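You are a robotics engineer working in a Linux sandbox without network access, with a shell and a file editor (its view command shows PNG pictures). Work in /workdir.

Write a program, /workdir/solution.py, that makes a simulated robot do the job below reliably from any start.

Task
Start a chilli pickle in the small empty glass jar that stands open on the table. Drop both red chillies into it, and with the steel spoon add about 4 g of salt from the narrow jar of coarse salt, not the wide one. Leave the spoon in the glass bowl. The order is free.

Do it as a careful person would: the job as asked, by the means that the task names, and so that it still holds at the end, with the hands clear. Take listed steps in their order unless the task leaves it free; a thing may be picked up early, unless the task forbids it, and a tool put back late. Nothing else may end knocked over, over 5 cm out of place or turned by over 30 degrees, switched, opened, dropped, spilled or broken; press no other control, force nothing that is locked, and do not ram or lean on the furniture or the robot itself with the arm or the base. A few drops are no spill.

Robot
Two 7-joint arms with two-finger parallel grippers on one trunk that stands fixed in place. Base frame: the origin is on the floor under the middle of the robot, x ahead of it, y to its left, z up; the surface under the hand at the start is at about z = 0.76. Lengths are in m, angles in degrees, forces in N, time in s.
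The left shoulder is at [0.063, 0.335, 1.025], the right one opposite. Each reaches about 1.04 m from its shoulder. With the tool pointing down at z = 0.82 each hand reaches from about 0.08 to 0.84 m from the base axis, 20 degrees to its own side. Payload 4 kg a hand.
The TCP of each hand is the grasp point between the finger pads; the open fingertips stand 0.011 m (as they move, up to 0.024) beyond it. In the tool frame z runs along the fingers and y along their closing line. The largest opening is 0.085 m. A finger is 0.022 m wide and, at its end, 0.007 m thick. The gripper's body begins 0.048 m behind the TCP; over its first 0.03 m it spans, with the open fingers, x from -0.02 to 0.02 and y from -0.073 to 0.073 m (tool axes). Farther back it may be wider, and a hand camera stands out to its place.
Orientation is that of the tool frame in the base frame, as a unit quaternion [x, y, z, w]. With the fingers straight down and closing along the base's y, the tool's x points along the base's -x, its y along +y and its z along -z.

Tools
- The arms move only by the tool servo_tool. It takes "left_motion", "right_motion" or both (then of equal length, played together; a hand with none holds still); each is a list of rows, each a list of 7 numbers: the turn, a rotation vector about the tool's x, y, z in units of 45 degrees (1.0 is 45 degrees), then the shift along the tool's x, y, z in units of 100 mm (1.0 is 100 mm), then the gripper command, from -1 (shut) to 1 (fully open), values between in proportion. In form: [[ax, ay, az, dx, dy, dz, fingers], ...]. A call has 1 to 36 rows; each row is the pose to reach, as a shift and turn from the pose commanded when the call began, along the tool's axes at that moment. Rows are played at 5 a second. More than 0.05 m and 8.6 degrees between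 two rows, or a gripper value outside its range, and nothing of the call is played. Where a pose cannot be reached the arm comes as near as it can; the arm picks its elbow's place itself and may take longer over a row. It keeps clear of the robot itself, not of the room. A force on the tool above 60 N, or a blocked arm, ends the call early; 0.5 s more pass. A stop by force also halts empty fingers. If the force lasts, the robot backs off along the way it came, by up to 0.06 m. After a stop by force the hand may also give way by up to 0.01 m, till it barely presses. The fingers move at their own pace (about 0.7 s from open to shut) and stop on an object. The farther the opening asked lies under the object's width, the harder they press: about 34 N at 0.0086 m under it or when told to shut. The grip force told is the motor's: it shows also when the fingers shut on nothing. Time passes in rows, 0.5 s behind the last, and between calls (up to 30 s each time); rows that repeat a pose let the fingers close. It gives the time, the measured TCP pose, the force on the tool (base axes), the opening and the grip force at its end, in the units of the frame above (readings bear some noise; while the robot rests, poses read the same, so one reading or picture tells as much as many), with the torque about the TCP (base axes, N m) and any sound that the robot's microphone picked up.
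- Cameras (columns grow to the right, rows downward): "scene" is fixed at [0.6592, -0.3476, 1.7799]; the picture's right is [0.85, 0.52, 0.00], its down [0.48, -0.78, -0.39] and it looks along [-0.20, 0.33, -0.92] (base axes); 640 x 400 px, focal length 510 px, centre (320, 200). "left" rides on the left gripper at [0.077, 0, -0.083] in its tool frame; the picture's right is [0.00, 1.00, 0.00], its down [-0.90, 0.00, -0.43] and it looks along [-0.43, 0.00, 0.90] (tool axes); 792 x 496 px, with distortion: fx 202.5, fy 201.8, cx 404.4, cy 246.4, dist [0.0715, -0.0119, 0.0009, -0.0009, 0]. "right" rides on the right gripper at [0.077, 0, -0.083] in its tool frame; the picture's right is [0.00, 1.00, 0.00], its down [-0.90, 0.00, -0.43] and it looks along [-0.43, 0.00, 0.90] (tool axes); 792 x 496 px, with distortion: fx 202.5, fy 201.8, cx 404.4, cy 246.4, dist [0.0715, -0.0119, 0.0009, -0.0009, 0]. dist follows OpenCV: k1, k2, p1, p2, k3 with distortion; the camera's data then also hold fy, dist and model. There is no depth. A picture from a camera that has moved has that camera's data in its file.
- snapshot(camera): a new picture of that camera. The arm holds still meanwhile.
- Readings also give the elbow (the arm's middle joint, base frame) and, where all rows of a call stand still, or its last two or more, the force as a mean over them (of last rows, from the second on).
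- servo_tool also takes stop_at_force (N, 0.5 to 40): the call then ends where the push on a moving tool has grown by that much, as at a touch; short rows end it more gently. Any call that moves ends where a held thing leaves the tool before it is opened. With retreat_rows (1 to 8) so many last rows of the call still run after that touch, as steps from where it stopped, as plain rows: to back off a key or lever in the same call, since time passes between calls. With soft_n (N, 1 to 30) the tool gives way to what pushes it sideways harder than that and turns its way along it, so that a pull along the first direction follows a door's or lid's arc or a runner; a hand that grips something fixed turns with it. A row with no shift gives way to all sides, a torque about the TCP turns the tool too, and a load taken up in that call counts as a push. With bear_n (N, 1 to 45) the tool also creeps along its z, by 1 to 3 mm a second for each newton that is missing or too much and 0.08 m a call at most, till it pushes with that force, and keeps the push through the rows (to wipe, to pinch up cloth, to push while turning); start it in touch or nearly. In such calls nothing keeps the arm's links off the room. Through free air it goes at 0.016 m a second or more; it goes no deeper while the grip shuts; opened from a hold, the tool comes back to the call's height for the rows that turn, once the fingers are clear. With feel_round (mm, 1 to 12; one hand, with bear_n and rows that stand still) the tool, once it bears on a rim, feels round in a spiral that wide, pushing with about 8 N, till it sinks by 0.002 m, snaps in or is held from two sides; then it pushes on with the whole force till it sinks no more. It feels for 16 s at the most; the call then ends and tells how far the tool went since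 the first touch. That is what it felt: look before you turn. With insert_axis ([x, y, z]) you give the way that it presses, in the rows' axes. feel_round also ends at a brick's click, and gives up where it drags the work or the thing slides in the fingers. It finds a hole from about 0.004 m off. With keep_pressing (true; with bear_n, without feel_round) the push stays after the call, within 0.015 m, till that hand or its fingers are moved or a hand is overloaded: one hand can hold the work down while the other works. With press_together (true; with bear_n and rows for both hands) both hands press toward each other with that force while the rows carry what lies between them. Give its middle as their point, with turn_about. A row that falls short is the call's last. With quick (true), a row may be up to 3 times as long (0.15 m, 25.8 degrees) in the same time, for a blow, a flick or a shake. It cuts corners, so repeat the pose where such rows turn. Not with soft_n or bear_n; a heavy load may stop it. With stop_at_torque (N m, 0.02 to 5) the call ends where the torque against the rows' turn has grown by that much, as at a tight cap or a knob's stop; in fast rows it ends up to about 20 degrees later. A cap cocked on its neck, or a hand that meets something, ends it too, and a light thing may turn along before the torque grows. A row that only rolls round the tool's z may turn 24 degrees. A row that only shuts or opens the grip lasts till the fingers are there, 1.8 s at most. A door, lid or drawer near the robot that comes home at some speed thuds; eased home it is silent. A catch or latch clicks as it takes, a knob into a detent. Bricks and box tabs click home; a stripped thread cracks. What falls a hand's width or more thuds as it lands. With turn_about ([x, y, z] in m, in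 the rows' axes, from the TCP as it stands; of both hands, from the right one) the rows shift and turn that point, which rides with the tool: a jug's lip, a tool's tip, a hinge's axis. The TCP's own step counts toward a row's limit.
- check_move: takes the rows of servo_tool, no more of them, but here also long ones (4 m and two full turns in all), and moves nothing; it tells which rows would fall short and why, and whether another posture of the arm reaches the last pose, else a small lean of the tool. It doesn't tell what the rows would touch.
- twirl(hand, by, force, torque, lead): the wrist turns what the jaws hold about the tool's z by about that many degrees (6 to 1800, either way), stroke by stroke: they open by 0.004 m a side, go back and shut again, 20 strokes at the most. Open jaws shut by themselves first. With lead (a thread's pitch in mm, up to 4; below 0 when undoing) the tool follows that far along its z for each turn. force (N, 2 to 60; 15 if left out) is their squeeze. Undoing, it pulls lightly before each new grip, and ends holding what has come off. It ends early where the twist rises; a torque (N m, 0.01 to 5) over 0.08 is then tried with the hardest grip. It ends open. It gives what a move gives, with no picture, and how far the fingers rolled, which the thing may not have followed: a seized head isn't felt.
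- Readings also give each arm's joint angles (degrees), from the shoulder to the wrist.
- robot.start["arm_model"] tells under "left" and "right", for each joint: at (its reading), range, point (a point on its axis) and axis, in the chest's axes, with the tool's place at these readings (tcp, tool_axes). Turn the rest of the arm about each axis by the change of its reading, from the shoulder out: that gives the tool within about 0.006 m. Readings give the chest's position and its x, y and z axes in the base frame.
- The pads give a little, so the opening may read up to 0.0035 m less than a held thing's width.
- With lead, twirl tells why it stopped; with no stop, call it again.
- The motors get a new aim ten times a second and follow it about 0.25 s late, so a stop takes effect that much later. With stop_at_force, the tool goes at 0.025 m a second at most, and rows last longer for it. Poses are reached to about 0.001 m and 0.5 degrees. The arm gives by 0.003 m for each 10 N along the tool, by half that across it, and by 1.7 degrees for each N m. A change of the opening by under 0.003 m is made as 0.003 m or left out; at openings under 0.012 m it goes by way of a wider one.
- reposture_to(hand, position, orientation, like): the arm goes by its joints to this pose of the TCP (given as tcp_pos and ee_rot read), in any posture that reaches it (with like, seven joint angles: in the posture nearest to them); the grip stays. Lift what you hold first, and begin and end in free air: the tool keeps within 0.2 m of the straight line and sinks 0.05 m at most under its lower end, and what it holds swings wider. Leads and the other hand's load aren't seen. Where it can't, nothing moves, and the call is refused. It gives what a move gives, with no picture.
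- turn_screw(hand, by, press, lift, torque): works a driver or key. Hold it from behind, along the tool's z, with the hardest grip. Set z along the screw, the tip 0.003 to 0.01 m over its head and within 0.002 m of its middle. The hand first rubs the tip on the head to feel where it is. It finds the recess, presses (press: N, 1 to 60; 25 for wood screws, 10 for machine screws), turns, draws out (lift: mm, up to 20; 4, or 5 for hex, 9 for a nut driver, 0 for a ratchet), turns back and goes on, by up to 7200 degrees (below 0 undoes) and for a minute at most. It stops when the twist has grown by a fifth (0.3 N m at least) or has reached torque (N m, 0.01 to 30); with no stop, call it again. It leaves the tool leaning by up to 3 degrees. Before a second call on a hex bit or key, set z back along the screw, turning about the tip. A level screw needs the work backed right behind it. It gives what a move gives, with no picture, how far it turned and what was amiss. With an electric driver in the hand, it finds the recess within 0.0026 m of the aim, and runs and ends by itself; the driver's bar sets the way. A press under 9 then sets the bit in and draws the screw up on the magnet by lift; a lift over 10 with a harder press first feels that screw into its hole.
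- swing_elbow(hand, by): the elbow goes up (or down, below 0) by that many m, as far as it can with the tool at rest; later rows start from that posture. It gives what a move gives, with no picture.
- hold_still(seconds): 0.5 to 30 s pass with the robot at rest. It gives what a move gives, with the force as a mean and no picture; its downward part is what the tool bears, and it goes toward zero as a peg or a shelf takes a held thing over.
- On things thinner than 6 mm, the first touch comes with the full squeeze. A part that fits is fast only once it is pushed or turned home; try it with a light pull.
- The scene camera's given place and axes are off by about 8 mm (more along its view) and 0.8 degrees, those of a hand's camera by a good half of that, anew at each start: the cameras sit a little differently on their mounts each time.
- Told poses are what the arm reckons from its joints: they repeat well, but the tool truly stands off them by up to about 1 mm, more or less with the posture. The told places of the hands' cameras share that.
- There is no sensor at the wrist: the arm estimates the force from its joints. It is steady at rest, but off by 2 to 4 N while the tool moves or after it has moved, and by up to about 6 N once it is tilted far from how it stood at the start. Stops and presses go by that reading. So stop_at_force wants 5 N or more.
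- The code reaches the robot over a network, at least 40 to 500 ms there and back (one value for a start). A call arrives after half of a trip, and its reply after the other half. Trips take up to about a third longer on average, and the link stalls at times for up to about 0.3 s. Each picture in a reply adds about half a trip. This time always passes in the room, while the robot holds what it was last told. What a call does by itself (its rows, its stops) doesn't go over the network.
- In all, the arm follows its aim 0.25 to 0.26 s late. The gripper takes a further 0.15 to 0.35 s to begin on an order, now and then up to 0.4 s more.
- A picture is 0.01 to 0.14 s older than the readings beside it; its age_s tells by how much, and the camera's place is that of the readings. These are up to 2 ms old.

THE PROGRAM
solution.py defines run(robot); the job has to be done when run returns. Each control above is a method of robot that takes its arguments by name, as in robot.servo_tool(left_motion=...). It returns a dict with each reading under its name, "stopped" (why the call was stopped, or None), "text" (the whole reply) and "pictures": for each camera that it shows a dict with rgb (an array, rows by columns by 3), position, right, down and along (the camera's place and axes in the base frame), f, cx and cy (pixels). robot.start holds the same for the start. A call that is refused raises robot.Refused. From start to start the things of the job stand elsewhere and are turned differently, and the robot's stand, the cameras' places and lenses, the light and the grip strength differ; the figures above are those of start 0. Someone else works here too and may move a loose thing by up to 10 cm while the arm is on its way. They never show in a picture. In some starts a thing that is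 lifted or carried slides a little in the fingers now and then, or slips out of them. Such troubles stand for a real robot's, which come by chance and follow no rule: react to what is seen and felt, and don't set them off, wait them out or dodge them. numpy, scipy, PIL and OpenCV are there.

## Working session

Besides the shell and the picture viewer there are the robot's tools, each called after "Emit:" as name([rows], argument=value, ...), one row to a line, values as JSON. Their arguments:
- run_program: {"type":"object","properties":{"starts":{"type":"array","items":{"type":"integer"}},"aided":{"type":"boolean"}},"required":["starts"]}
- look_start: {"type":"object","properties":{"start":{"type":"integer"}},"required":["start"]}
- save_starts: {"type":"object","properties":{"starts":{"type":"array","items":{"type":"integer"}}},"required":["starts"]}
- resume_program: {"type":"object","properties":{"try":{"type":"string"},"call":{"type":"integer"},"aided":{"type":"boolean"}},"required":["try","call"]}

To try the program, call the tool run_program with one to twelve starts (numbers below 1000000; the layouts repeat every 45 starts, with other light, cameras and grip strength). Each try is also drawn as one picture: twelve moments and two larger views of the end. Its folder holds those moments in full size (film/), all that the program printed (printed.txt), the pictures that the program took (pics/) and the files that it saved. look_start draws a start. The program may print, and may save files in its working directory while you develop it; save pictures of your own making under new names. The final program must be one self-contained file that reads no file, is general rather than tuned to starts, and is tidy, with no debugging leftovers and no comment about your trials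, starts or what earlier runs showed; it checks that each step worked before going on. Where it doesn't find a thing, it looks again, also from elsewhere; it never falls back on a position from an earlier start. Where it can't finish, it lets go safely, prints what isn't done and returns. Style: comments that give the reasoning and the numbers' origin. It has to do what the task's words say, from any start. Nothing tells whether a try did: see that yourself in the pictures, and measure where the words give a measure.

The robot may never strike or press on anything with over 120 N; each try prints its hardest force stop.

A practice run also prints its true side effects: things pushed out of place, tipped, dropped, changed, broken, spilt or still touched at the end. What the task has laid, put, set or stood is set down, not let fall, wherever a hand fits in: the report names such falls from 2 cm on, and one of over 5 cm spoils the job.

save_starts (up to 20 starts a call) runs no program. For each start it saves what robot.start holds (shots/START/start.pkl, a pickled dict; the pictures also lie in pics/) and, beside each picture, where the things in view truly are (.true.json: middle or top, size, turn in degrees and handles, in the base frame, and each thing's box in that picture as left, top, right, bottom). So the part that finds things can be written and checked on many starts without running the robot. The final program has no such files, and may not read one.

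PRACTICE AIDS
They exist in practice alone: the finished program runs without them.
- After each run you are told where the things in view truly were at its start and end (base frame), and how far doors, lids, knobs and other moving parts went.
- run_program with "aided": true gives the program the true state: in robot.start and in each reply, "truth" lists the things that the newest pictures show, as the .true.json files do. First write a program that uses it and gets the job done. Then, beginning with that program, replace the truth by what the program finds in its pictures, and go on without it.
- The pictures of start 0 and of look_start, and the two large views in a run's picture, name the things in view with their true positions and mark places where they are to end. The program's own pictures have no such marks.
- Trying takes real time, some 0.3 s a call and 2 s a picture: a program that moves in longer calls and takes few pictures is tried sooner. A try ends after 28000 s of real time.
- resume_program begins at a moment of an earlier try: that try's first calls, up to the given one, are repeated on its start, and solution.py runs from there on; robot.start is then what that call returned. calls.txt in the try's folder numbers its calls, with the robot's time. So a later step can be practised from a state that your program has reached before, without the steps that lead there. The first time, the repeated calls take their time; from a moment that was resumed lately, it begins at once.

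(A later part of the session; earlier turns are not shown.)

```bash
cd /workdir && cat src/10_geometry.py src/20_camera.py src/30_arms.py
```

```text
import itertools

import cv2
import numpy as np
from scipy import ndimage
from scipy.optimize import least_squares, minimize
from scipy.spatial.transform import Rotation

UP = np.array([0.0, 0.0, 1.0])
HANDS = ("left", "right")
TABLE = 0.76


def unit(v):
    v = np.asarray(v, float)
    return v / np.linalg.norm(v)


def heading(azimuth, dip=0.0):
    """Unit vector at that azimuth, dip degrees below the level."""
    a, d = np.radians(azimuth), np.radians(dip)
    return np.array([np.cos(a) * np.cos(d), np.sin(a) * np.cos(d), -np.sin(d)])


def azimuth_of(v):
    return float(np.degrees(np.arctan2(v[1], v[0])))


def dip_of(v):
    return float(np.degrees(np.arcsin(np.clip(-unit(v)[2], -1, 1))))


def wrap(degrees):
    return (degrees + 180.0) % 360.0 - 180.0


def turn(axis, degrees):
    return Rotation.from_rotvec(unit(axis) * np.radians(degrees)).as_matrix()


def axes(z, x):
    """Rotation whose third column is z and whose first is as near to x as can be."""
    z = unit(z)
    x = unit(np.asarray(x, float) - z * np.dot(x, z))
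    return np.column_stack([x, np.cross(z, x), z])


def pose(position=(0, 0, 0), rotation=np.eye(3)):
    T = np.eye(4)
    T[:3, :3], T[:3, 3] = rotation, position
    return T


def inverse(T):
    return pose(-T[:3, :3].T @ T[:3, 3], T[:3, :3].T)


def carry(T, points):
    return np.asarray(points, float) @ T[:3, :3].T + T[:3, 3]


def shifted(T, by):
    return pose(T[:3, 3] + by, T[:3, :3])


def swung(T, point, axis, degrees):
    """T turned about the line through point."""
    R = turn(axis, degrees)
    return pose(point + R @ (T[:3, 3] - point), R @ T[:3, :3])


def gap(A, B):
    """Distance (m) and angle (degrees) between two poses."""
    cos = (np.trace(A[:3, :3].T @ B[:3, :3]) - 1) / 2
    return np.linalg.norm(A[:3, 3] - B[:3, 3]), np.degrees(np.arccos(np.clip(cos, -1, 1)))


def line(A, B, step=0.04, swing=7.5):
    """Poses from A (left out) to B, no more than step and swing apart."""
    distance, angle = gap(A, B)
    n = max(1, int(np.ceil(max(distance / step, angle / swing))))
    spin = Rotation.from_matrix(A[:3, :3].T @ B[:3, :3]).as_rotvec()
    return [pose(A[:3, 3] + (B[:3, 3] - A[:3, 3]) * k / n,
                 A[:3, :3] @ Rotation.from_rotvec(spin * k / n).as_matrix()) for k in range(1, n + 1)]


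def route(poses, step=0.04, swing=7.5):
    return [T for A, B in zip(poses, poses[1:]) for T in line(A, B, step, swing)]


def circle(centre, radius, normal=UP, n=72):
    R = axes(normal, [0.36, 0.8, 0.48])
    t = np.arange(n) * 2 * np.pi / n
    return np.asarray(centre) + radius * (np.outer(np.cos(t), R[:, 0]) + np.outer(np.sin(t), R[:, 1]))


# ---------------------------------------------------------------- cameras

class Picture:
    """One picture with its camera. mount (shift and rotation vector, camera axes) is the
    correction to the told place; all pictures of a camera share the same array."""

    def __init__(self, data, mount, name, tool, opening):
        self.name, self.mount, self.tool, self.opening = name, mount, tool, opening
        self.rgb = np.ascontiguousarray(data["rgb"])
        told = np.column_stack([data["right"], data["down"], data["along"]])
        self.told = pose(data["position"], Rotation.from_matrix(told).as_matrix())
        self.focal = np.array([data["f"], data.get("fy", data["f"])])
        self.centre = np.array([data["cx"], data["cy"]]) - 0.5
        self.dist = np.array(data.get("dist", np.zeros(5)), float)
        self.cover = []         # balls (x, y, z, radius) round what the hand holds, where that is in the way

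    def place(self, mount=None):
        m = self.mount if mount is None else mount
        return self.told @ pose(m[:3], Rotation.from_rotvec(m[3:]).as_matrix())

    @property
    def eye(self):
        return self.place()[:3, 3]

    def project(self, points):
        c = carry(inverse(self.place()), points)
        x, y = np.moveaxis(c[..., :2] / np.maximum(c[..., 2:], 1e-4), -1, 0)
        r = np.minimum(x * x + y * y, 6.0)      # beyond the corners the polynomial folds back
        k1, k2, p1, p2 = self.dist[:4]
        g = 1 + k1 * r + k2 * r * r
        return np.stack([x * g + 2 * p1 * x * y + p2 * (r + 2 * x * x),
                         y * g + 2 * p2 * x * y + p1 * (r + 2 * y * y)], -1) * self.focal + self.centre

    def bearings(self, pixels):
        """Lines of sight in the camera's own axes."""
        seen = ((np.asarray(pixels, float) - self.centre) / self.focal).reshape(-1, 1, 2)
        flat = cv2.undistortPointsIter(seen, np.eye(3), self.dist, None, None, (1, 20, 0))[:, 0]
        return np.column_stack([flat, np.ones(len(flat))])

    def on_level(self, pixels, z):
        T = self.place()
        rays = self.bearings(pixels) @ T[:3, :3].T
        return T[:3, 3] + rays * ((z - T[2, 3]) / rays[:, 2])[:, None]

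    def sample(self, image, points):
        pixels = self.project(points).astype(np.float32)
        count = pixels.size // 2
        flat = np.resize(pixels, (-(-count // 512), 512, 2))        # remap takes no very long rows
        values = cv2.remap(image, flat, None, cv2.INTER_LINEAR).reshape((-1,) + image.shape[2:])
        return values[:count].reshape(pixels.shape[:-1] + image.shape[2:])

    def free(self):
        """1 where the picture shows the room and not the camera's own gripper. The outline is that
        of a finger and its link (y and z in mm, on the tool's upper face), drawn 3 mm too large."""
        mask = np.ones(self.rgb.shape[:2], np.uint8)
        half = 500 * self.opening
        tip = 25 - 13 * (half / 42.5) ** 3          # the fingers draw back as they open
        side = np.array([[0, -44], [0.75 * half - 3, -42], [0.75 * half - 3, tip - 19], [half - 4, tip], [half + 9, tip],
                         [half + 15, tip - 13], [half + 16, tip - 39], [half + 31, tip - 42], [half + 37, tip - 47],
                         [64 + half / 3, -62], [64 + half / 3, -75], [0, -75]])
        shapes = [carry(self.tool, np.column_stack([np.full(len(side), 11), side * [sign, 1]]) / 1000) for sign in (-1, 1)]
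        shapes += [circle(centre, radius, centre - self.eye, 16) for *centre, radius in self.cover
                   if (centre - self.eye) @ self.told[:3, 2] > radius]
        for shape in shapes:
            cv2.fillPoly(mask, [np.int32(self.project(shape))], 0)
        return mask

    def shows(self, points):
        return self.sample(self.free().astype(np.float32), points) > 0.99

    def grain(self, points):
        """Size of a pixel at these points, on a level surface (mean of both directions)."""
        rays = np.asarray(points) - self.eye
        distance = np.linalg.norm(rays, axis=-1)
        return distance / self.focal[0] / np.sqrt(np.maximum(-rays[..., 2] / distance, 0.05))


class Grid:
    """Level raster in the base frame: rows run along x, columns along y."""

    def __init__(self, low, high, step):
        self.low, self.step = np.array(low[:2], float), step
        self.shape = tuple(int(round((b - a) / step)) + 1 for a, b in zip(low[:2], high[:2]))

    @classmethod
    def around(cls, centre, reach, step):
        return cls(np.array(centre[:2]) - reach, np.array(centre[:2]) + reach, step)

    def points(self, z):
        cells = np.moveaxis(np.indices(self.shape), 0, -1)
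        return self.at(cells, z)

    def at(self, cells, z):
        xy = self.low + np.asarray(cells, float) * self.step
        return np.concatenate([xy, np.full(xy.shape[:-1] + (1,), z)], -1)

    def cell(self, points):
        return (np.asarray(points)[..., :2] - self.low) / self.step


def blur(image, sigma):
    return cv2.GaussianBlur(image, (0, 0), sigma)


def peak(score):
    """Place of the highest value, to a fraction of a cell."""
    i, j = np.unravel_index(np.argmax(score), score.shape)
    place = np.array([i, j], float)
    if 0 < i < score.shape[0] - 1 and 0 < j < score.shape[1] - 1:
        for k, (a, b, c) in enumerate((score[i - 1:i + 2, j], score[i, j - 1:j + 2])):
            place[k] += 0.5 * (a - c) / min(a - 2 * b + c, -1e-9)
    return place, float(score[i, j])


def cloth_matches(a, b, reach):
    """Spots of the tablecloth seen in both pictures, as lines of sight in each. reach (cells)
    stays under half of the pattern's 4 cm repeat."""
    grid = Grid((0.15, -0.7), (1.25, 0.7), 0.002)
    points = grid.points(TABLE)
    grains = [p.grain(points) for p in (a, b)]
    usable = a.shows(points) & b.shows(points) & (np.maximum(*grains) < 0.0045)
    half = 13
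    usable = cv2.erode(usable.astype(np.uint8), np.ones((2 * half + 7,) * 2, np.uint8), borderValue=0)
    usable[:half + reach + 1] = usable[-half - reach - 1:] = 0
    usable[:, :half + reach + 1] = usable[:, -half - reach - 1:] = 0
    if not usable.any():
        return None
    flat = [blur(p.sample(np.log(p.rgb[..., 1].astype(np.float32) + 12), points), 0.9) for p in (a, b)]
    flat = [f - blur(f, 6) for f in flat]
    corners = cv2.goodFeaturesToTrack(flat[0], 150, 0.02, 12, mask=usable, blockSize=13)
    found = []
    for j, i in [] if corners is None else corners[:, 0].astype(int):
        w = half + reach
        score = cv2.matchTemplate(flat[1][i - w:i + w + 1, j - w:j + w + 1],
                                  flat[0][i - half:i + half + 1, j - half:j + half + 1], cv2.TM_CCOEFF_NORMED)
        place, best = peak(score)
        if best > 0.75 and np.abs(place - reach).max() < reach - 0.5:
            found.append([i, j, i + place[0] - reach, j + place[1] - reach, np.hypot(grains[0][i, j], grains[1][i, j])])
    if len(found) < 8:
        return None
    found = np.array(found)
    return (a, b, a.bearings(a.project(grid.at(found[:, :2], TABLE))),
            b.bearings(b.project(grid.at(found[:, 2:4], TABLE))), found[:, 4])


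def calibrate(pictures, mounts):
    """Finds how each camera sits on its mount: with the right mounts, a spot of the cloth lies
    at the same place in all pictures. The priors are the told errors of the cameras. Returns the
    number of spots that agree."""
    names = sorted({p.name for p in pictures})
    spread = np.tile([0.003, 0.003, 0.006, 0.006, 0.006, 0.006], len(names))

    def misfit(x, pairs):
        trial = dict(zip(names, (x * spread).reshape(-1, 6)))
        parts = [x]
        for a, b, seen_a, seen_b, size in pairs:
            spots = []
            for p, seen in ((a, seen_a), (b, seen_b)):
                T = p.place(trial[p.name])
                rays = seen @ T[:3, :3].T
                spots.append(T[:2, 3] + rays[:, :2] * ((TABLE - T[2, 3]) / rays[:, 2:]))
            error = (spots[0] - spots[1]) / (0.3 * size[:, None] + 0.0003)
            parts.append((error / (1 + np.sum(error ** 2, 1, keepdims=True) / 4) ** 0.35).ravel())
        return np.concatenate(parts)

    x = np.concatenate([mounts[n] for n in names]) / spread
    agreeing = 0
    for reach in (10, 4):
        pairs = [m for a, b in itertools.combinations(pictures, 2) for m in [cloth_matches(a, b, reach)] if m]
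        if not pairs:
            break
        fit = least_squares(misfit, x, args=(pairs,), max_nfev=25)
        x = fit.x
        for n, m in zip(names, (x * spread).reshape(-1, 6)):
            mounts[n][:] = m
        agreeing = int(np.sum(np.hypot(*fit.fun[len(x):].reshape(-1, 2).T) < 1.2))
    return agreeing


# ---------------------------------------------------------------- the arms and what is in their way

class Arm:
    """Kinematics of one arm from the told model. Every method works on a batch of postures."""

    def __init__(self, start, hand):
        model, chest = start["arm_model"][hand], np.array(start["chest position"])
        self.zero, self.limits = np.radians(model["at"]), np.radians(model["range"])
        self.points = np.array(model["point"]) + chest
        self.axes = np.array([unit(a) for a in model["axis"]])
        self.shoulder = self.points[1]
        self.tool = pose(np.array(model["tcp"]) + chest,
                         Rotation.from_matrix(np.array(model["tool_axes"]).T).as_matrix())
        self.twists = np.zeros((7, 4, 4))
        for twist, axis, point in zip(self.twists, self.axes, self.points):
            twist[:3, :3] = np.cross(axis, np.eye(3)).T
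            twist[:3, 3] = -np.cross(axis, point)

    def forward(self, q):
        """Tool pose, and a point and the direction of each joint axis."""
        t = (q - self.zero)[..., None, None]
        links = np.eye(4) + np.sin(t) * self.twists + (1 - np.cos(t)) * (self.twists @ self.twists)
        for i in range(1, 7):
            links[..., i, :, :] = links[..., i - 1, :, :] @ links[..., i, :, :]
        R = links[..., :3, :3]
        return (links[..., 6, :, :] @ self.tool, (R @ self.points[..., None])[..., 0] + links[..., :3, 3],
                (R @ self.axes[..., None])[..., 0])

    def approach(self, q, goal, rounds, frozen=()):
        """Least joint motion toward the goals, which is also how the robot follows its rows.
        Returns the postures and how far they fall short (m; a radian counts as 0.3 m)."""
        for k in range(rounds + 1):
            T, points, directions = self.forward(q)
            spin = Rotation.from_matrix(goal[:, :3, :3] @ T[:, :3, :3].transpose(0, 2, 1)).as_rotvec()
            error = np.hstack([goal[:, :3, 3] - T[:, :3, 3], 0.3 * spin])
            if k == rounds:
                return q, np.linalg.norm(error, axis=1)
            J = np.concatenate([np.cross(directions, T[:, None, :3, 3] - points), 0.3 * directions], 2)
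            J[:, list(frozen)] = 0
            step = (J @ np.linalg.solve(J.transpose(0, 2, 1) @ J + 1e-4 * np.eye(6), error[..., None]))[..., 0]
            step *= np.minimum(1, 0.4 / (np.abs(step).max(1, keepdims=True) + 1e-9))
            q = np.clip(q + step, *self.limits.T)

    def follow(self, q, paths):
        """Postures and shortfalls along paths of tool poses; short paths wait at their end."""
        postures, shortfalls = [], []
        for k in range(max(map(len, paths))):
            q, short = self.approach(q, np.array([p[min(k, len(p) - 1)] for p in paths]), 3)
            postures.append(q)
            shortfalls.append(short)
        return np.stack(postures, 1), np.stack(shortfalls, 1)

    def upright(self, goals):
        """For each goal the two postures with the elbow on top: wrist bent one way or the other."""
        goals = np.repeat(np.array(goals), 2, 0)
        upper, fore, hand = 0.421, 0.314, 0.31          # link lengths, from the told model
        wrist = goals[:, :3, 3] - hand * goals[:, :3, 2] - self.shoulder
        span = np.clip(np.linalg.norm(wrist, axis=1), 0.25, 0.73)
        q = np.zeros((len(goals), 7))
        q[:, 0] = -np.arctan2(wrist[:, 1], wrist[:, 0])
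        q[:, 1] = (np.arctan2(np.hypot(wrist[:, 0], wrist[:, 1]), wrist[:, 2])
                   - np.arccos((upper ** 2 + span ** 2 - fore ** 2) / (2 * upper * span)))
        q[:, 3] = np.arccos((span ** 2 - upper ** 2 - fore ** 2) / (2 * upper * fore))
        # The three wrist joints are Euler angles about their axes as they stand at zero.
< truncated lines 340-363 >
...8), (0, 0, -0.125, 0.039), (0, 0, -0.18, 0.038), (0, 0, -0.24, 0.041),
                 (0.082, 0, -0.097, 0.026), (-0.04, 0, -0.098, 0.022),
                 (0.065, 0.025, -0.152, 0.027), (0.065, -0.025, -0.152, 0.027)]
        hand = np.array(hand + list(load))
        T, points, _ = self.forward(q)
        centres = hand[:, :3] @ np.swapaxes(T[..., :3, :3], -1, -2) + T[..., None, :3, 3]
        shoulder, elbow, wrist = (points[..., i:i + 1, :] for i in (1, 3, 5))
        share = np.array([[0.25], [0.5], [0.75], [1.0]])
        centres = np.concatenate([centres, elbow + share * (wrist - elbow), shoulder + share * (elbow - shoulder)], -2)
        radii = np.concatenate([hand[:, 3], [0.05, 0.05, 0.05, 0.056, 0.055, 0.055, 0.055, 0.062]])
        return np.concatenate([centres, np.broadcast_to(radii[:, None], centres.shape[:-1] + (1,))], -1)


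class Room:
    """What stands on the table: a height map of everything that hides the cloth, and the glass
    things, which hide nothing, as upright cylinders (x, y, radius, top)."""
    UNSEEN = TABLE + 0.125      # where the cloth was not seen, something as tall as the jars may stand

    def __init__(self):
        self.grid = Grid((0.1, -0.8), (1.3, 0.8), 0.005)
        self.heights = np.full(self.grid.shape, self.UNSEEN)
        self.cloth = self.heights == TABLE          # where bare cloth was seen
        self.glass = {}

    def survey(self, pictures):
        """Where two pictures show the same piece of cloth, both lines of sight to it are free.
        The map holds the highest point that no such line passes through."""
        fine = Grid((0.1, -0.8), (1.3, 0.8), 0.0025)
        points = fine.points(TABLE)
        flats, usable = [], []
        for p in pictures:
            flat = blur(p.sample(np.log(p.rgb[..., 1].astype(np.float32) + 12), points), 1.3)
            flats.append(flat - blur(flat, 5))
            usable.append(p.shows(points) & (p.grain(points) < 0.006))
        cloth = np.zeros((len(pictures),) + fine.shape, np.float32)
        for a, b in itertools.combinations(range(len(pictures)), 2):
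            alike = 2 * blur(flats[a] * flats[b], 3) / (blur(flats[a] ** 2 + flats[b] ** 2, 3) + 0.0004)
            same = cv2.morphologyEx(np.uint8((alike > 0.75) & usable[a] & usable[b]), cv2.MORPH_OPEN, np.ones((7, 7)))
            cloth[[a, b]] += same
        levels = np.arange(TABLE + 0.01, self.UNSEEN, 0.01)
        solid = np.ones((len(levels),) + self.grid.shape, bool)
        for layer, z in zip(solid, levels):
            for p, seen in zip(pictures, cloth):
                cells = fine.cell(p.eye + (self.grid.points(z) - p.eye) * (p.eye[2] - TABLE) / (p.eye[2] - z))
                layer &= cv2.remap(seen, np.float32(cells[..., 1]), np.float32(cells[..., 0]), cv2.INTER_NEAREST) == 0
        # What floats was only hidden: a thing stands on the table, and overhangs its foot by 15 mm at most.
        solid = ndimage.binary_opening(solid, np.ones((1, 3, 3)))
        standing = solid & ndimage.maximum_filter(np.logical_and.accumulate(solid), (1, 7, 7))
        self.heights = np.max(np.where(standing, levels[:, None, None] + 0.005, TABLE), 0)
        self.cloth = self.heights == TABLE

    def clear(self, centre, radius):
        self.heights[np.linalg.norm(self.grid.points(0)[..., :2] - centre[:2], axis=-1) < radius] = TABLE

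    def open_up(self, centre, radius):
        """Round a small thing on open cloth, what counts as unseen is the air beyond the table's edge."""
        parts = ndimage.label(self.heights > TABLE)[0]
        unseen = np.isin(parts, parts[self.heights > self.UNSEEN - 0.005])
        self.heights[unseen & (np.linalg.norm(self.grid.points(0)[..., :2] - centre[:2], axis=-1) < radius)] = TABLE

    def height(self, points):
        cells = np.rint(self.grid.cell(points)).astype(int)
        return self.heights[tuple(np.clip(cells[..., k], 0, self.grid.shape[k] - 1) for k in (0, 1))]

    def crowding(self, balls, margin, skip=()):
        """How deep (m) the balls, grown by margin, reach into things, at the worst."""
        centres, radii = balls[..., :3], balls[..., 3] + margin
        worst = np.zeros(radii.shape)
        low = centres[..., 2] - radii < self.UNSEEN
        c, r = centres[low], radii[low]
        deep = np.zeros(len(r))
        underside = np.vstack([-UP, circle(-0.55 * UP, 0.83, n=8)])
        for direction in underside:
            points = c + r[:, None] * direction
            top = self.height(points)
            deep = np.maximum(deep, np.where(top > TABLE, top, TABLE - margin - 0.006) - points[:, 2])
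        deep = np.minimum(deep, 0.012)          # the map is coarse and errs on the tall side
        for name, (x, y, radius, top) in self.glass.items():
            if name not in skip:
                outside = np.hypot(c[:, 0] - x, c[:, 1] - y) - radius
                above = c[:, 2] - top
                away = np.where(np.maximum(outside, above) > 0,
                                np.hypot(np.maximum(outside, 0), np.maximum(above, 0)), np.maximum(outside, above))
                deep = np.maximum(deep, r - away)
        worst[low] = deep
        return worst


class GiveUp(Exception):
    """A step cannot be done; the text says why."""


class Hands:
    """The robot: its readings, its pictures, and moves that are checked against the model first."""

    def __init__(self, robot):
        self.robot, self.now = robot, robot.start
        self.arms = {h: Arm(robot.start, h) for h in HANDS}
        self.aim = {h: self.tool(h) for h in HANDS}
        self.grip = {h: 1.0 for h in HANDS}
        self.load = {h: [] for h in HANDS}
        self.mounts = {name: np.zeros(6) for name in HANDS}
        self.room = Room()
        self.stop = None            # why the last move was stopped

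    def tool(self, hand):
        return pose(self.now[hand + "_tcp_pos"], Rotation.from_quat(self.now[hand + "_ee_rot"]).as_matrix())

    def joints(self, hand):
        return np.radians(self.now[hand + "_joint angles"])

    def opening(self, hand):
        return self.now[hand + "_gripper_width"]

    def picture(self, camera, reply=None):
        reply = reply or self.robot.snapshot(camera=camera)
        return Picture(reply["pictures"][camera], self.mounts[camera], camera, self.tool(camera), self.opening(camera))

    def play(self, hand, path, opening=None, **options):
        """Runs the tool through these poses. Returns whether it got to the last one."""
        if opening is not None:
            self.grip[hand] = float(np.clip(opening / 0.0425 - 1, -1, 1))
        for first in range(0, len(path), 36):
            part = path[first:first + 36]
            steps = [inverse(self.aim[hand]) @ T for T in part]
            rows = [[*map(float, Rotation.from_matrix(S[:3, :3]).as_rotvec() / (np.pi / 4)),
                     *map(float, S[:3, 3] / 0.1), self.grip[hand]] for S in steps]
            self.now = self.robot.servo_tool(**{hand + "_motion": rows}, **options)
            self.stop = self.now["stopped"]
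            for _ in range(3):      # near full stretch the arm takes longer to settle
                distance, angle = gap(part[-1], self.tool(hand))
                if self.stop or distance < 0.003 and angle < 1.5:
                    break
                DEBUG('   LATE', hand, round(distance, 4), round(angle, 1), self.now['time_s'])
                self.now = self.robot.hold_still(seconds=0.5)
            # Rows count from the commanded pose, which becomes the measured one after a stop.
            reached = not self.stop and distance < 0.008 and angle < 3
            self.aim[hand] = part[-1] if reached else self.tool(hand)
            if not reached:
                return False
        return True

    def move(self, hand, *poses, step=0.04, swing=7.5, **options):
        return self.play(hand, route([self.aim[hand], *poses], step, swing), **options)

    def fingers(self, hand, opening):
        """A row that only works the fingers lasts till they are there."""
        self.play(hand, [self.aim[hand]], opening)
        return self.opening(hand)

    def costs(self, hand, postures, shortfalls, opening, skip):
        """One number for each way through these postures; over 100 it must not be taken."""
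        arm, other = self.arms[hand], HANDS[1 - HANDS.index(hand)]
        balls = arm.balls(postures, opening, self.load[hand])
        fixed = self.arms[other].balls(self.joints(other), self.opening(other), self.load[other])
        if other in skip:
            fixed = fixed[:0]
        # The arms' own posts and the mast between them, as seen in the scene picture.
        posts = [(x, y, z, 0.05) for x, y in ((0.06, 0.33), (0.06, -0.33), (-0.02, 0)) for z in (0.8, 0.88, 0.96)]
        fixed = np.vstack([fixed, posts, [(-0.02, 0, z, 0.04) for z in np.arange(1.04, 1.6, 0.08)]])
        moving = balls[..., :-4, :]
        flat = moving.reshape(-1, 4)
        apart = np.sqrt(np.maximum(np.sum(flat[:, :3] ** 2, 1)[:, None] + np.sum(fixed[:, :3] ** 2, 1)
                                   - 2 * flat[:, :3] @ fixed[:, :3].T, 0)) - flat[:, 3:] - fixed[:, 3]
        apart = apart.min(1).reshape(len(postures), -1).min(1)
        deep = self.room.crowding(balls, 0.012, skip).max(1)
        jerk = np.degrees(np.abs(np.diff(postures, axis=1, prepend=postures[:, :1]))).max((1, 2))
        return (arm.strain(postures).max(1) + arm.strain(postures[:, -1]) + 1000 * (shortfalls.max(1) > 0.003)
                + np.sum((deep / 0.003) ** 2, 1) + 200 * (deep.max(1) > 0.0121)
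                + (np.maximum(0, 0.02 - apart) / 0.003) ** 2 + (np.maximum(0, jerk - 18) / 10) ** 2)

    def rank(self, hand, options, opening=None, skip=()):
        """options are (penalty, key poses). Tries each from the elbow-up postures at its first pose;
        returns (cost, index, posture) of those that can be done, best first."""
        arm = self.arms[hand]
        starts = arm.upright([keys[0] for _, keys in options])
        paths = [[keys[0]] + route(keys, 0.04, 12) for _, keys in options for _ in range(2)]
        cost = self.costs(hand, *arm.follow(starts, paths), opening or self.opening(hand), skip)
        total = cost + np.repeat([penalty for penalty, _ in options], 2)
        return [(total[k], k // 2, starts[k]) for k in np.argsort(total) if cost[k] < 100]

    def reach(self, hand, options, opening=None, skip=(), steady=False, step=0.045, swing=8.0):
        """Brings the tool to the first pose of the best option and returns that option's index.
        Ways there are straight or by the joints, and arched more or less; steady allows only
        straight ones, which keep a load level."""
        arm, here, q = self.arms[hand], self.aim[hand], self.joints(hand)
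        width = opening or self.opening(hand)
        ranked = self.rank(hand, options, opening, skip)
        if not ranked:
            raise GiveUp("the %s hand has no clear way to the place" % hand)
        ways = []
        for _, index, goal in ranked[:10]:
            first = options[index][1][0]
            shapes = [line(here, first, 0.02, 4)]
            if not steady:
                shapes.append(list(arm.forward(np.linspace(q, goal, 40)[1:-1])[0]) + [first])
            for shape, arch in itertools.product(shapes, (0, 0.06, 0.13)):
                rise = arch * np.minimum(1, 5 * np.minimum(s := np.linspace(0, 1, len(shape) + 1)[1:], 1 - s))
                ways.append((index, thin([here] + [shifted(T, UP * z) for T, z in zip(shape, rise)], step, swing)))
        postures, shortfalls = arm.follow(np.tile(q, (len(ways), 1)), [way for _, way in ways])
        cost = self.costs(hand, postures, shortfalls, width, skip)
        # With the elbow raised on arrival, what comes after depends only on which way the wrist is bent.
        after = {(index, goal[5] > 0): total for total, index, goal in ranked}
        total = cost + 1000 * (cost >= 100) + [after.get((index, end[5] > 0), 1000) + 0.03 * len(way)
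                                              for (index, way), end in zip(ways, postures[:, -1])]
        index, way = ways[int(np.argmin(total))]
        if total.min() < (1000 if steady else ranked[0][0] + 12):
            if not self.play(hand, way, opening):
                raise GiveUp("the %s hand did not get through" % hand)
            self.raise_elbow(hand)
            if steady or self.can(hand, options[index][1], skip):
                return index
        elif steady:
            raise GiveUp("the %s hand has no level way to the place" % hand)
        self.change_posture(hand, options[ranked[0][1]][1][0], ranked[0][2], opening)
        return ranked[0][1]

    def can(self, hand, keys, skip=()):
        """Whether the tool can go through these poses from the present posture."""
        way = self.arms[hand].follow(self.joints(hand)[None], [route([self.aim[hand], *keys], 0.04, 12)])
        return self.costs(hand, *way, self.opening(hand), skip)[0] < 100

    def raise_elbow(self, hand):
        """Following the tool lets the elbow drift aside, and the more so the further it has drifted."""
        arm = self.arms[hand]
        elbows = arm.forward(np.vstack([arm.upright([self.aim[hand]])[0], self.joints(hand)]))[1][:, 3]
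        if elbows[0, 2] - elbows[1, 2] > 0.015:
            self.now = self.robot.swing_elbow(hand=hand, by=float(elbows[0, 2] - elbows[1, 2]))
            DEBUG('   elbow', hand, (elbows[0] - elbows[1]).round(3), np.degrees(self.joints(hand)).round(), gap(self.aim[hand], self.tool(hand)), self.now['time_s'])

    def change_posture(self, hand, target, goal, opening):
        """Goes by the joints, high above everything, where following the tool ends in a bad posture."""
        arm = self.arms[hand]
        lift = UP * max(0, 1.05 - self.aim[hand][2, 3])
        if lift[2] > 0.01:
            self.move(hand, shifted(self.aim[hand], lift))
        high = shifted(target, UP * max(0, 1.05 - target[2, 3]))
        like = arm.follow(goal[None], [line(target, high)])[0][0, -1]
        try:
            self.now = self.robot.reposture_to(
                hand=hand, position=high[:3, 3].tolist(), like=np.degrees(like).tolist(),
                orientation=Rotation.from_matrix(high[:3, :3]).as_quat().tolist())
        except self.robot.Refused as refusal:
            raise GiveUp("the %s arm cannot change its posture (%s)" % (hand, refusal))
        self.aim[hand] = self.tool(hand)
        if not self.move(hand, target, opening=opening):
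            raise GiveUp("the %s hand did not get through" % hand)


def thin(poses, step, swing):
    """As few rows as step and swing allow along these poses (the first is left out)."""
    fine = route(poses, step / 4, swing / 4)
    rows, last = [], poses[0]
    for T, following in zip(fine, fine[1:]):
        distance, angle = gap(last, following)
        if distance > step or angle > swing:
            rows.append(last := T)
    return rows + [poses[-1]]
```

```bash
cd /workdir && sed -n 58,95p src/30_arms.py; cat src/40_seeing.py src/45_spoon.py src/47_jar.py src/48_salt.py
```

```text
        wrist = goals[:, :3, 3] - hand * goals[:, :3, 2] - self.shoulder
        span = np.clip(np.linalg.norm(wrist, axis=1), 0.25, 0.73)
        q = np.zeros((len(goals), 7))
        q[:, 0] = -np.arctan2(wrist[:, 1], wrist[:, 0])
        q[:, 1] = (np.arctan2(np.hypot(wrist[:, 0], wrist[:, 1]), wrist[:, 2])
                   - np.arccos((upper ** 2 + span ** 2 - fore ** 2) / (2 * upper * span)))
        q[:, 3] = np.arccos((span ** 2 - upper ** 2 - fore ** 2) / (2 * upper * fore))
        # The three wrist joints are Euler angles about their axes as they stand at zero.
        T, _, directions = self.forward(q)
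        z, y = directions[:, 4], directions[:, 5]
        y = y - z * np.sum(y * z, 1, keepdims=True)
        B = np.stack([np.cross(y, z), y, z], 2)
        rest = B.transpose(0, 2, 1) @ goals[:, :3, :3] @ T[:, :3, :3].transpose(0, 2, 1) @ B
        side = np.tile([1.0, -1.0], len(goals) // 2)
        q[:, 4] = np.arctan2(side * rest[:, 1, 2], side * rest[:, 0, 2])
        q[:, 5] = side * np.arccos(np.clip(rest[:, 2, 2], -1, 1))
        q[:, 6] = np.arctan2(side * rest[:, 2, 1], -side * rest[:, 2, 0]) * np.sign(np.sum(z * directions[:, 6], 1))
        return self.approach(np.clip(q, *self.limits.T), goals, 6)[0]

    def strain(self, q):
        """Cost of a posture: joints near their ends, the arm nearly stretched, the elbow swung aside."""
        room = np.degrees(np.minimum(q - self.limits[:, 0], self.limits[:, 1] - q))
        stretched = np.maximum(0, 30 - np.degrees(q[..., 3])) / 20
        return np.sum((np.maximum(0, 14 - room) / 8) ** 2, -1) + stretched ** 2 + (q[..., 2] / 1.3) ** 2

    def balls(self, q, opening, load):
        """The arm, the hand and its load as balls (x, y, z, radius). The hand's are measured from
        side views: fingers, knuckles, body, the camera, the boxes beside and behind it."""
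        half = opening / 2
        hand = [(0, s * y, z, r) for s in (-1, 1) for y, z, r in
                ((half + 0.004, 0.005, 0.011), (half + 0.012, -0.02, 0.014), (0.03 + 0.55 * half, -0.055, 0.02))]
        hand += [(0, 0, -0.078, 0.028), (0, 0, -0.125, 0.039), (0, 0, -0.18, 0.038), (0, 0, -0.24, 0.041),
                 (0.082, 0, -0.097, 0.026), (-0.04, 0, -0.098, 0.022),
                 (0.065, 0.025, -0.152, 0.027), (0.065, -0.025, -0.152, 0.027)]
        hand = np.array(hand + list(load))
        T, points, _ = self.forward(q)
        centres = hand[:, :3] @ np.swapaxes(T[..., :3, :3], -1, -2) + T[..., None, :3, 3]
        shoulder, elbow, wrist = (points[..., i:i + 1, :] for i in (1, 3, 5))


# ---------------------------------------------------------------- finding the things

# Radius and height of the dark line that each vessel's rim draws, and the radius of its body.
RIMS = {"empty jar": (0.0344, 0.878, 0.040), "salt jar": (0.0305, 0.8835, 0.0375), "glass bowl": (0.0638, 0.8114, 0.065)}
BED = 0.797                 # height of the salt's surface in the standing jar
POD_RADIUS = 0.0045
WORKTOP = np.array([0.72, 0.0]), 0.6        # middle and half width of the part of the table that is in reach


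def shade(picture):
    """Log brightness in the mix of colours in which the cloth's red and white nearly cancel,
    so that what darkens the cloth stands out."""
    return np.log(picture.rgb.astype(np.float32) + 8) @ np.float32([3.0, -1.4, -0.6])


def slid(image, rows, columns):
    """Each cell gets the value that lies so many cells on."""
    return cv2.warpAffine(image, np.float32([[1, 0, columns], [0, 1, rows]]), image.shape[::-1],
                          flags=cv2.INTER_LINEAR | cv2.WARP_INVERSE_MAP)


def ring_votes(picture, grid, radius, z):
    """For a ring round each cell: the share of it that shows as a thin dark line (0 to 1), and
    the weight of that finding, which grows with sharpness and with how much of the ring is in view."""
    points = grid.points(z)
    pixel = picture.grain(points)
    weight = (picture.shows(points) * np.minimum(1, 0.0017 / pixel) ** 2).astype(np.float32)
    flat = blur(picture.sample(blur(shade(picture), 0.5), points), 0.0011 / grid.step)
    scale = (0.002 / grid.step) ** 2
    xx, yy, xy = (cv2.Sobel(flat, cv2.CV_32F, a, b, scale=scale / 4) for a, b in ((0, 2), (2, 0), (1, 1)))
    votes, total = np.zeros((2,) + grid.shape, np.float32)
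    for c, s, _ in circle((0, 0, 0), 1, n=48).astype(np.float32):
        across = c * c * xx + 2 * c * s * xy + s * s * yy
        along = xx + yy - across
        dark = np.clip((across - np.abs(along)) / 0.08, -0.5, 1)       # clipped, so a strong edge counts no more
        votes += slid(dark * weight, c * radius / grid.step, s * radius / grid.step)
        total += slid(weight, c * radius / grid.step, s * radius / grid.step)
    return votes / 48, total / 48


def ring_score(pictures, grid, name):
    """Mean over the pictures; a ring at another height shows in one of them at the most."""
    votes, total = np.sum([ring_votes(p, grid, *RIMS[name][:2]) for p in pictures], 0)
    return votes / (total + 0.25)


def find_vessel(pictures, name, near, reach, apart=()):
    """The best place for that vessel's rim within reach of near, and its score: about 0.5 for the
    real one, under 0.25 for chance. The salt jar must also show its white salt."""
    grid = Grid.around(near, reach + RIMS[name][0] + 0.006, 0.001 if reach < 0.05 else 0.002)
    points = grid.points(BED)
    score = ring_score(pictures, grid, name) * (np.abs(points[..., :2] - near[:2]).max(-1) <= reach)
    if name == "salt jar":
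        white = np.clip((0.5 - fused(pictures, [redness(p) for p in pictures], points)) / 0.3, 0, 1)
        score *= 0.4 + 0.6 * blur(white, 0.01 / grid.step)
    for other in apart:
        score[np.linalg.norm(points[..., :2] - other[:2], axis=-1) < 0.06] = 0
    cell, best = peak(score)
    return grid.at(cell, RIMS[name][1]), best


def redness(picture):
    """How much redder than grey each pixel is, in units of the cloth's range in this picture:
    0 for its palest threads, 1 for its reddest. That takes out the camera's colour cast."""
    red = np.log(picture.rgb.astype(np.float32) + 8) @ np.float32([1, -1, 0])
    points = Grid((0.25, -0.45), (1.1, 0.4), 0.005).points(TABLE)
    cloth = picture.sample(red, points)[picture.shows(points)]
    cloth = cloth[cloth > 0.02] if np.sum(cloth > 0.02) > 500 else np.array([0.1, 0.75])
    pale, deep = np.percentile(cloth, [8, 88])
    return (red - pale) / (deep - pale)


def fused(pictures, images, points):
    """Mean of the pictures' values at these points, with the sharper ones counting more."""
    weights = [p.shows(points) * (0.002 / p.grain(points)) ** 3 for p in pictures]
    values = [p.sample(image, points) for p, image in zip(pictures, images)]
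    return np.float32(np.sum(np.multiply(weights, values), 0) / (sum(weights) + 1e-6))


def find_chillies(pictures, grid):
    """Red pods, reddest first: about 70 by 9 mm and twice as red as the cloth, which the dark spikes
    of pepper are not. Each comes as a pose on its middle, x along it; from afar they blur to 17 mm."""
    points = grid.points(TABLE + POD_RADIUS + 0.0015)
    red = blur(fused(pictures, [redness(p) for p in pictures], points), 0.001 / grid.step)
    parts = ndimage.label(cv2.morphologyEx(np.uint8(red > 1.55), cv2.MORPH_CLOSE, np.ones((3, 3))))[0]
    pods = []
    for k in 1 + np.flatnonzero(np.bincount(parts.ravel())[1:] * grid.step ** 2 > 0.00015):
        body, strength = points[parts == k], np.percentile(red[parts == k], 80)
        centre = body.mean(0)
        axis = np.linalg.svd(body - centre, full_matrices=False)[2][0]
        side = np.cross(UP, axis)
        s, t = (body - centre) @ axis, (body - centre) @ side
        bend = np.polyfit(s, t, 2)
        length, width = np.ptp(s), 3.5 * np.std(t - np.polyval(bend, s))
        if 0.035 < length < 0.1 and width < 0.025: DEBUG('   cand', centre.round(3), 'len %.3f w %.4f str %.2f' % (length, width, strength))
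        if 0.048 < length < 0.09 and width < 0.02 and strength > 1.95:
            middle = centre + bend[2] * side - 0.0015 * UP
            pods.append((strength, pose(middle, axes(UP, axis + bend[1] * side))))
    return [pod for _, pod in sorted(pods, key=lambda found: -found[0])]


def red_in_jar(picture, rim):
    """Area (square m) of chilli red within the jar's outline."""
    outline = np.vstack([circle([*rim[:2], z], 0.036, n=24) for z in (TABLE, rim[2])])
    within = cv2.fillConvexPoly(np.zeros(picture.rgb.shape[:2], np.uint8), cv2.convexHull(np.int32(picture.project(outline))), 1)
    pixel = np.linalg.norm(outline.mean(0) - picture.eye) / picture.focal[0]
    return float(np.sum(within * picture.free() * (blur(redness(picture), 0.6) > 1.55)) * pixel ** 2)


# The spoon's frame: origin at the handle's end, z along the handle, x toward the hollow side.
# Rows: distance from the end, half width, height over the handle's plane.
# The bowl is an ellipse of 56 by 37 mm, a little narrower toward the tip.
SPOON = np.array([[0, 0, 0], [2, 3, 0], [5, 4.5, 0], [10, 5.7, 0], [18, 6.5, 0], [35, 6.5, 0], [70, 5.8, 0], [85, 4.2, 0],
                  [98, 3, -1.5], [108, 4, -4]] + [[140 + 28 * np.cos(t), 18.5 * np.sin(t) * (1 - 0.065 * np.cos(t)), -4]
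                                                  for t in np.linspace(2.8, 0, 18)]) / 1000
SPOON_SLOPE = 24.4          # of the handle, when the spoon leans on the glass bowl's rim
SPOON_OVERHANG = 0.0585     # how far the handle then sticks out beyond that rim


def spoon_outline(first, last, step=0.0035):
    """Points on the edge of that stretch of the spoon, and the directions out of it."""
    ring = np.vstack([SPOON[:, ::-1], (SPOON[:, ::-1] * [1, -1, 1])[::-1]])
    run = np.concatenate([[0], np.cumsum(np.linalg.norm(np.diff(ring, axis=0), axis=1))])
    at = np.arange(0.001, run[-1], step)
    edge, ahead = (np.column_stack([np.interp(at + d, run, c) for c in ring.T]) for d in (0, 0.001))
    out = np.cross(ahead - edge, [1, 0, 0])
    keep = (first <= edge[:, 2]) & (edge[:, 2] <= last)
    return edge[keep], (out / np.linalg.norm(out, axis=1, keepdims=True))[keep]


def steel_features(picture):
    """Redness, log brightness, and whether the gripper is in the way."""
    return np.dstack([blur(redness(picture), 0.6), blur(np.log(picture.rgb[..., 0].astype(np.float32) + 8), 0.6),
                      picture.free().astype(np.float32)])


def outline_score(pictures, features, poses, outline, spread=0.0):
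    """How well a steel shape fits at each pose, up to 1: grey inside, and either redder outside or
    a step in brightness. Steel mirrors the room, so it may be the darker or the lighter side."""
    edge, out = outline
    score, count = np.zeros((2, len(poses)))
    for p, feature in zip(pictures, features):
        reach = max(spread, 0.0005, 1.1 * np.linalg.norm(carry(poses[0], edge.mean(0)) - p.eye) / p.focal[0])
        inner, outer = (p.sample(feature, (edge + d * out) @ poses[:, :3, :3].transpose(0, 2, 1) + poses[:, None, :3, 3])
                        for d in (-min(reach, 0.003), reach))
        seen = (inner[..., 2] * outer[..., 2] > 0.99) * min(1, 0.002 / reach + spread / 0.004)
        grey = np.clip((0.55 - inner[..., 0]) / 0.4, 0, 1)
        step = np.tanh((outer[..., 0] - inner[..., 0]) / 0.4) + np.tanh(np.abs(outer[..., 1] - inner[..., 1]) / 0.5)
        score += np.mean(seen * grey * step / 2, 1)
        count += np.mean(seen, 1)
    return score / (count + 0.15)


def climb(score, start, spread, rounds=6, tries=160):
    """Best parameters near start, by sampling ever closer round the best ones so far."""
    random = np.random.default_rng(0)
    best, spread = np.array(start, float), np.array(spread, float)
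    for _ in range(rounds):
        trials = np.vstack([best, best + spread * random.standard_normal((tries, len(best)))])
        top = trials[np.argsort(-score(trials))[:tries // 12]]
        best, spread = top[:4].mean(0), 0.3 * spread + 0.8 * top.std(0)
    return best, float(score(best[None])[0])


def spoon_poses(x):
    """Poses from rows of: the handle's end (3), the azimuth it points to, its slope."""
    turns = Rotation.from_euler("ZY", np.column_stack([x[:, 3] + 180, x[:, 4]]), degrees=True).as_matrix()
    poses = np.tile(np.eye(4), (len(x), 1, 1))
    poses[:, :3, :3], poses[:, :3, 3] = turns @ axes([1, 0, 0], UP), x[:, :3]
    return poses


def leaning(bowl, x):
    """Poses of a spoon that leans in the bowl, from rows of: the azimuth where it lies on the rim,
    its skew from that radius, how far it sticks out, its slope, its lift off the rim."""
    radius = RIMS["glass bowl"][0]
    rim = np.array([bowl[0], bowl[1], 0.8157]) + radius * heading(x[:, 0], 0 * x[:, 0]).T + np.outer(x[:, 4], UP)
    end = rim + x[:, 2:3] * heading(x[:, 0] + x[:, 1], -x[:, 3]).T
    return spoon_poses(np.column_stack([end, x[:, 0] + x[:, 1], x[:, 3]]))


def find_leaning_spoon(pictures, bowl):
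    features = [steel_features(p) for p in pictures]
    handle, whole = spoon_outline(0, 0.075), spoon_outline(0, 0.125)
    guesses = np.array(list(itertools.product(range(0, 360, 3), range(-30, 31, 5), (0.05, 0.06, 0.07), [SPOON_SLOPE], [0])))
    guess = guesses[np.argmax(outline_score(pictures, features, leaning(bowl, guesses), handle, 0.003))]
    usual, range_of = np.array([SPOON_OVERHANG, SPOON_SLOPE, 0]), np.array([0.02, 3, 0.002])

    def score(x):
        return (outline_score(pictures, features, leaning(bowl, x), whole)
                - 0.01 * np.sum(((x[:, 2:] - usual) / range_of) ** 2, 1))

    best, fit = climb(score, guess, [1.5, 3, 0.005, 1, 0.0007])
    DEBUG('   spoon', best.round(4), round(fit, 2))
    return leaning(bowl, best[None])[0], fit


def held_spoon_poses(x):
    """Poses in the tool frame from rows of: the handle's end (3), pitch and yaw. The flat pads
    leave the spoon free to slide and pitch, and little else."""
    poses = np.tile(np.eye(4), (len(x), 1, 1))
    poses[:, :3, :3], poses[:, :3, 3] = Rotation.from_euler("YX", x[:, 3:], degrees=True).as_matrix(), x[:, :3]
    return poses


def fit_held_spoon(picture, tool, guess, close=False):
    """The spoon's pose in the hand whose tool is at that pose, and how well it fits. That hand's own
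    camera finds a spoon that has pitched far, but sees it end on; the other's, from close by, shows its bowl exactly."""
    features = [steel_features(picture)]
    outline = spoon_outline(0.115, 1, 0.0015) if close else spoon_outline(0.05, 1)
    usual = np.array([*guess[:3, 3], *Rotation.from_matrix(guess[:3, :3]).as_euler("YXZ", degrees=True)[:2]])
    loose = np.array([0.001, 0.0005, 0.003, 1.5, 1.0] if close else [0.002, 0.0005, 0.003, 8, 0.5])

    def score(x, spread=0.0):
        return (outline_score([picture], features, tool @ held_spoon_poses(x), outline, spread)
                - 0.004 * np.sum(((x - usual) / loose) ** 2, 1))

    best, _ = climb(lambda x: score(x, 0.0015), usual, loose, rounds=3, tries=600)
    best, fit = climb(score, best, np.minimum(loose / 3, 1))
    DEBUG('   held spoon', close, best.round(4), round(fit, 2), carry(held_spoon_poses(best[None])[0], (-0.004, 0, 0.168)).round(4))
    return held_spoon_poses(best[None])[0], fit


# The salt jar's frame: origin in the middle of its mouth, z up its axis, x away from the hand.
JAR_HEIGHT = 0.1225
# Seen from the hand that holds it, the glass draws dark lines along the rim, the far side of the
# neck's foot and the near side of the shoulder. Rows: radius, depth under the rim, from and to (degrees).
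JAR_LINES = ((0.0303, 0, -180, 180), (0.029, 0.0145, -80, 80), (0.0362, 0.027, 125, 235))
JAR_RIM_EDGES = ((0.0313, 0, -180, 180), (0.028, 0, -180, 180))


def held_jar_poses(x):
    """Poses in the tool frame from rows of: the mouth (3) and the axis' lean back toward the hand."""
    poses = np.tile(np.eye(4), (len(x), 1, 1))
    poses[:, :3, :3] = Rotation.from_euler("Y", x[:, 3], degrees=True).as_matrix() @ axes([1, 0, 0], [0, 0, 1])
    poses[:, :3, 3] = x[:, :3]
    return poses


def fit_held_jar(picture, guess):
    """The jar's pose in the hand, from that hand's own picture, and how well it fits (up to 1)."""
    grey = np.log(picture.rgb.astype(np.float32).mean(2) + 10)
    dark = np.tanh((blur(grey, 6) - blur(grey, 1.8)) / 0.25)
    slope = np.dstack([cv2.Sobel(blur(grey, 1), cv2.CV_32F, a, b, scale=1 / 8) for a, b in ((1, 0), (0, 1))])

    def arcs(x, rows, ahead=0.0):
        points = np.array([r * heading(np.linspace(a, b, 48) + ahead, np.zeros(48)).T - d * UP for r, d, a, b in rows])
        poses = (picture.tool @ held_jar_poses(x))[:, None]
        return points @ poses[..., :3, :3].swapaxes(-1, -2) + poses[..., None, :3, 3]

    def lines(x):
        return picture.sample(dark, arcs(x, JAR_LINES)).mean((1, 2))

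    def edges(x):
        points = arcs(x, JAR_RIM_EDGES)
        run = picture.project(arcs(x, JAR_RIM_EDGES, 1.0)) - picture.project(points)
        run /= np.linalg.norm(run, axis=-1, keepdims=True)
        g = picture.sample(slope, points)
        across, along = np.abs(g[..., 0] * run[..., 1] - g[..., 1] * run[..., 0]), np.abs(np.sum(g * run, -1))
        return np.tanh((across - 2 * along) / 0.12).mean((1, 2))

    # A jar that slides turns about the pads, which lie at the TCP, and moves along its axis or out of them.
    lean = np.degrees(np.arctan2(-guess[2, 2], guess[0, 2]))
    trials = np.array([[*turn([0, 1, 0], more) @ (guess[:3, 3] + up * guess[:3, 2] + out * guess[:3, 0]), lean + more]
                       for more in np.arange(-16, 16.1, 1) for up in np.arange(-0.022, 0.0101, 0.001)
                       for out in np.arange(-0.006, 0.0061, 0.002)])
    starts, rough = [[*guess[:3, 3], lean]], lines(trials)
    for _ in range(6):
        starts.append(trials[np.argmax(rough)])
        rough[np.all(np.abs(trials - starts[-1]) < [0.0015, 1, 0.0015, 2.5], 1)] = -1

    def score(x):
        return (edges(x) + lines(x)) / 2

    fits = [climb(score, start, [0.0007, 0.0007, 0.0007, 1.2], tries=120) for start in starts]
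    fits = [climb(score, start, [0.0005, 0.0003, 0.0005, 1.0], tries=120) for start, _ in fits]
    best, fit = max(fits, key=lambda found: found[1])
    DEBUG('   held jar', best.round(4), round(fit, 2), [round(f, 2) for _, f in fits])
    return held_jar_poses(best[None])[0], fit


JAR_FLOOR = 0.768           # height of the grains on the floor of the standing jar


def disc(diameter):
    return cv2.getStructuringElement(cv2.MORPH_ELLIPSE, (diameter, diameter))


def salt_in_jar(picture, rim):
    """Grams on the jar's floor, seen from above. So little lies in one layer, and its grains are
    greyer and brighter than the cloth under the glass. In red the cloth is nearly even, so that
    colour gives the light that falls there."""
    grid = Grid.around(rim, 0.045, 0.00025)
    points = grid.points(JAR_FLOOR)
    floor = np.linalg.norm(points[..., :2] - rim[:2], axis=-1) < 0.0368
    bright = np.log(picture.sample(picture.rgb[..., 0].astype(np.float32), points) + 8)
    red = picture.sample(redness(picture), points)
    salt = red < -0.05
    for _ in range(3):
        cloth = np.float32(floor & (cv2.dilate(np.uint8(salt), disc(7)) == 0))
        over = bright - blur(bright * cloth, 24) / (blur(cloth, 24) + 1e-9)
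        salt = (over - 0.75 * red > 0.27) | (red < -0.17)
    # Closing takes in the shaded facets; opening takes out the cloth's pale threads.
    salt = cv2.morphologyEx(cv2.morphologyEx(np.uint8(salt & floor), cv2.MORPH_CLOSE, disc(3)), cv2.MORPH_OPEN, disc(7))
    if DEBUG: picture.mask = salt
    # A small grain covers 10 square mm. Those that lie alone tell how far this picture's blur moves all edges.
    cell = 1000 * grid.step
    areas = np.bincount(ndimage.label(salt)[0].ravel())[1:] * cell ** 2
    alone = areas[(6 < areas) & (areas < 20)]
    small = np.median(alone) if len(alone) > 3 else 10
    edge = cell * sum(cv2.arcLength(c, True) for c in cv2.findContours(salt, cv2.RETR_LIST, cv2.CHAIN_APPROX_NONE)[0])
    area = areas[areas > 0.62 * small].sum() - edge * (np.sqrt(small) - np.sqrt(10)) / np.sqrt(np.pi)
    return float(0.008 * area)          # 0.08 g for a small grain, 0.33 g for a big one of 43 square mm


def salt_on_spoon(picture, spoon, heaped):
    """Grams in the spoon's bowl, from close by, good to about a fifth. Bare steel is smooth but for
    one long highlight; only among grains do edges run two ways at once."""
    cell = 0.2
    middle = carry(spoon, (-0.005, 0, 0.148))
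    facing = axes(middle - picture.eye, spoon[:3, 2])
    points = middle + (np.moveaxis(np.indices((260, 220)), 0, -1) - [130, 110]) @ facing[:, :2].T * cell / 1000
    outline = np.zeros(picture.rgb.shape[:2], np.uint8)
    cv2.fillPoly(outline, [np.int32(np.rint(picture.project(carry(spoon, spoon_outline(0.12, 1, 0.001)[0]))))], 1)
    bowl = picture.sample(outline, points)
    inner = np.float32(cv2.erode(bowl, disc(13)))
    a, b = np.gradient(blur(np.log(picture.sample(picture.rgb.astype(np.float32).mean(2), points) + 70), 1.8))
    size = np.hypot(a, b)
    noise = np.percentile(np.abs(a - blur(a, 6))[40:110, 60:160], 60)       # the bowl's rear half is mostly bare
    a, b = (np.clip((size - 3 * noise - 0.001) / 0.006, 0, 1) * g / (size + 1e-9) * inner for g in (a, b))
    aa, bb, ab = (blur(g, 4.5) / (blur(inner, 4.5) + 1e-3) for g in (a * a, b * b, a * b))
    corners = (aa + bb) / 2 - np.hypot((aa - bb) / 2, ab)
    salt = ndimage.binary_fill_holes(cv2.morphologyEx(np.uint8(corners > 0.06) * bowl, cv2.MORPH_CLOSE, disc(15)))
    salt = cv2.erode(np.uint8(salt) | 1 - bowl, disc(7)) & bowl
    area = salt.sum() * cell ** 2
    if DEBUG: picture.mask, picture.points, picture.area = salt, points, area
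    # The heap grows higher as it grows wider: 430 square mm weigh 4.3 g as scooped, 3.4 g once tipped level.
    return float(0.0038 * area + (1.45e-5 if heaped else 0.95e-5) * area ** 2)
```

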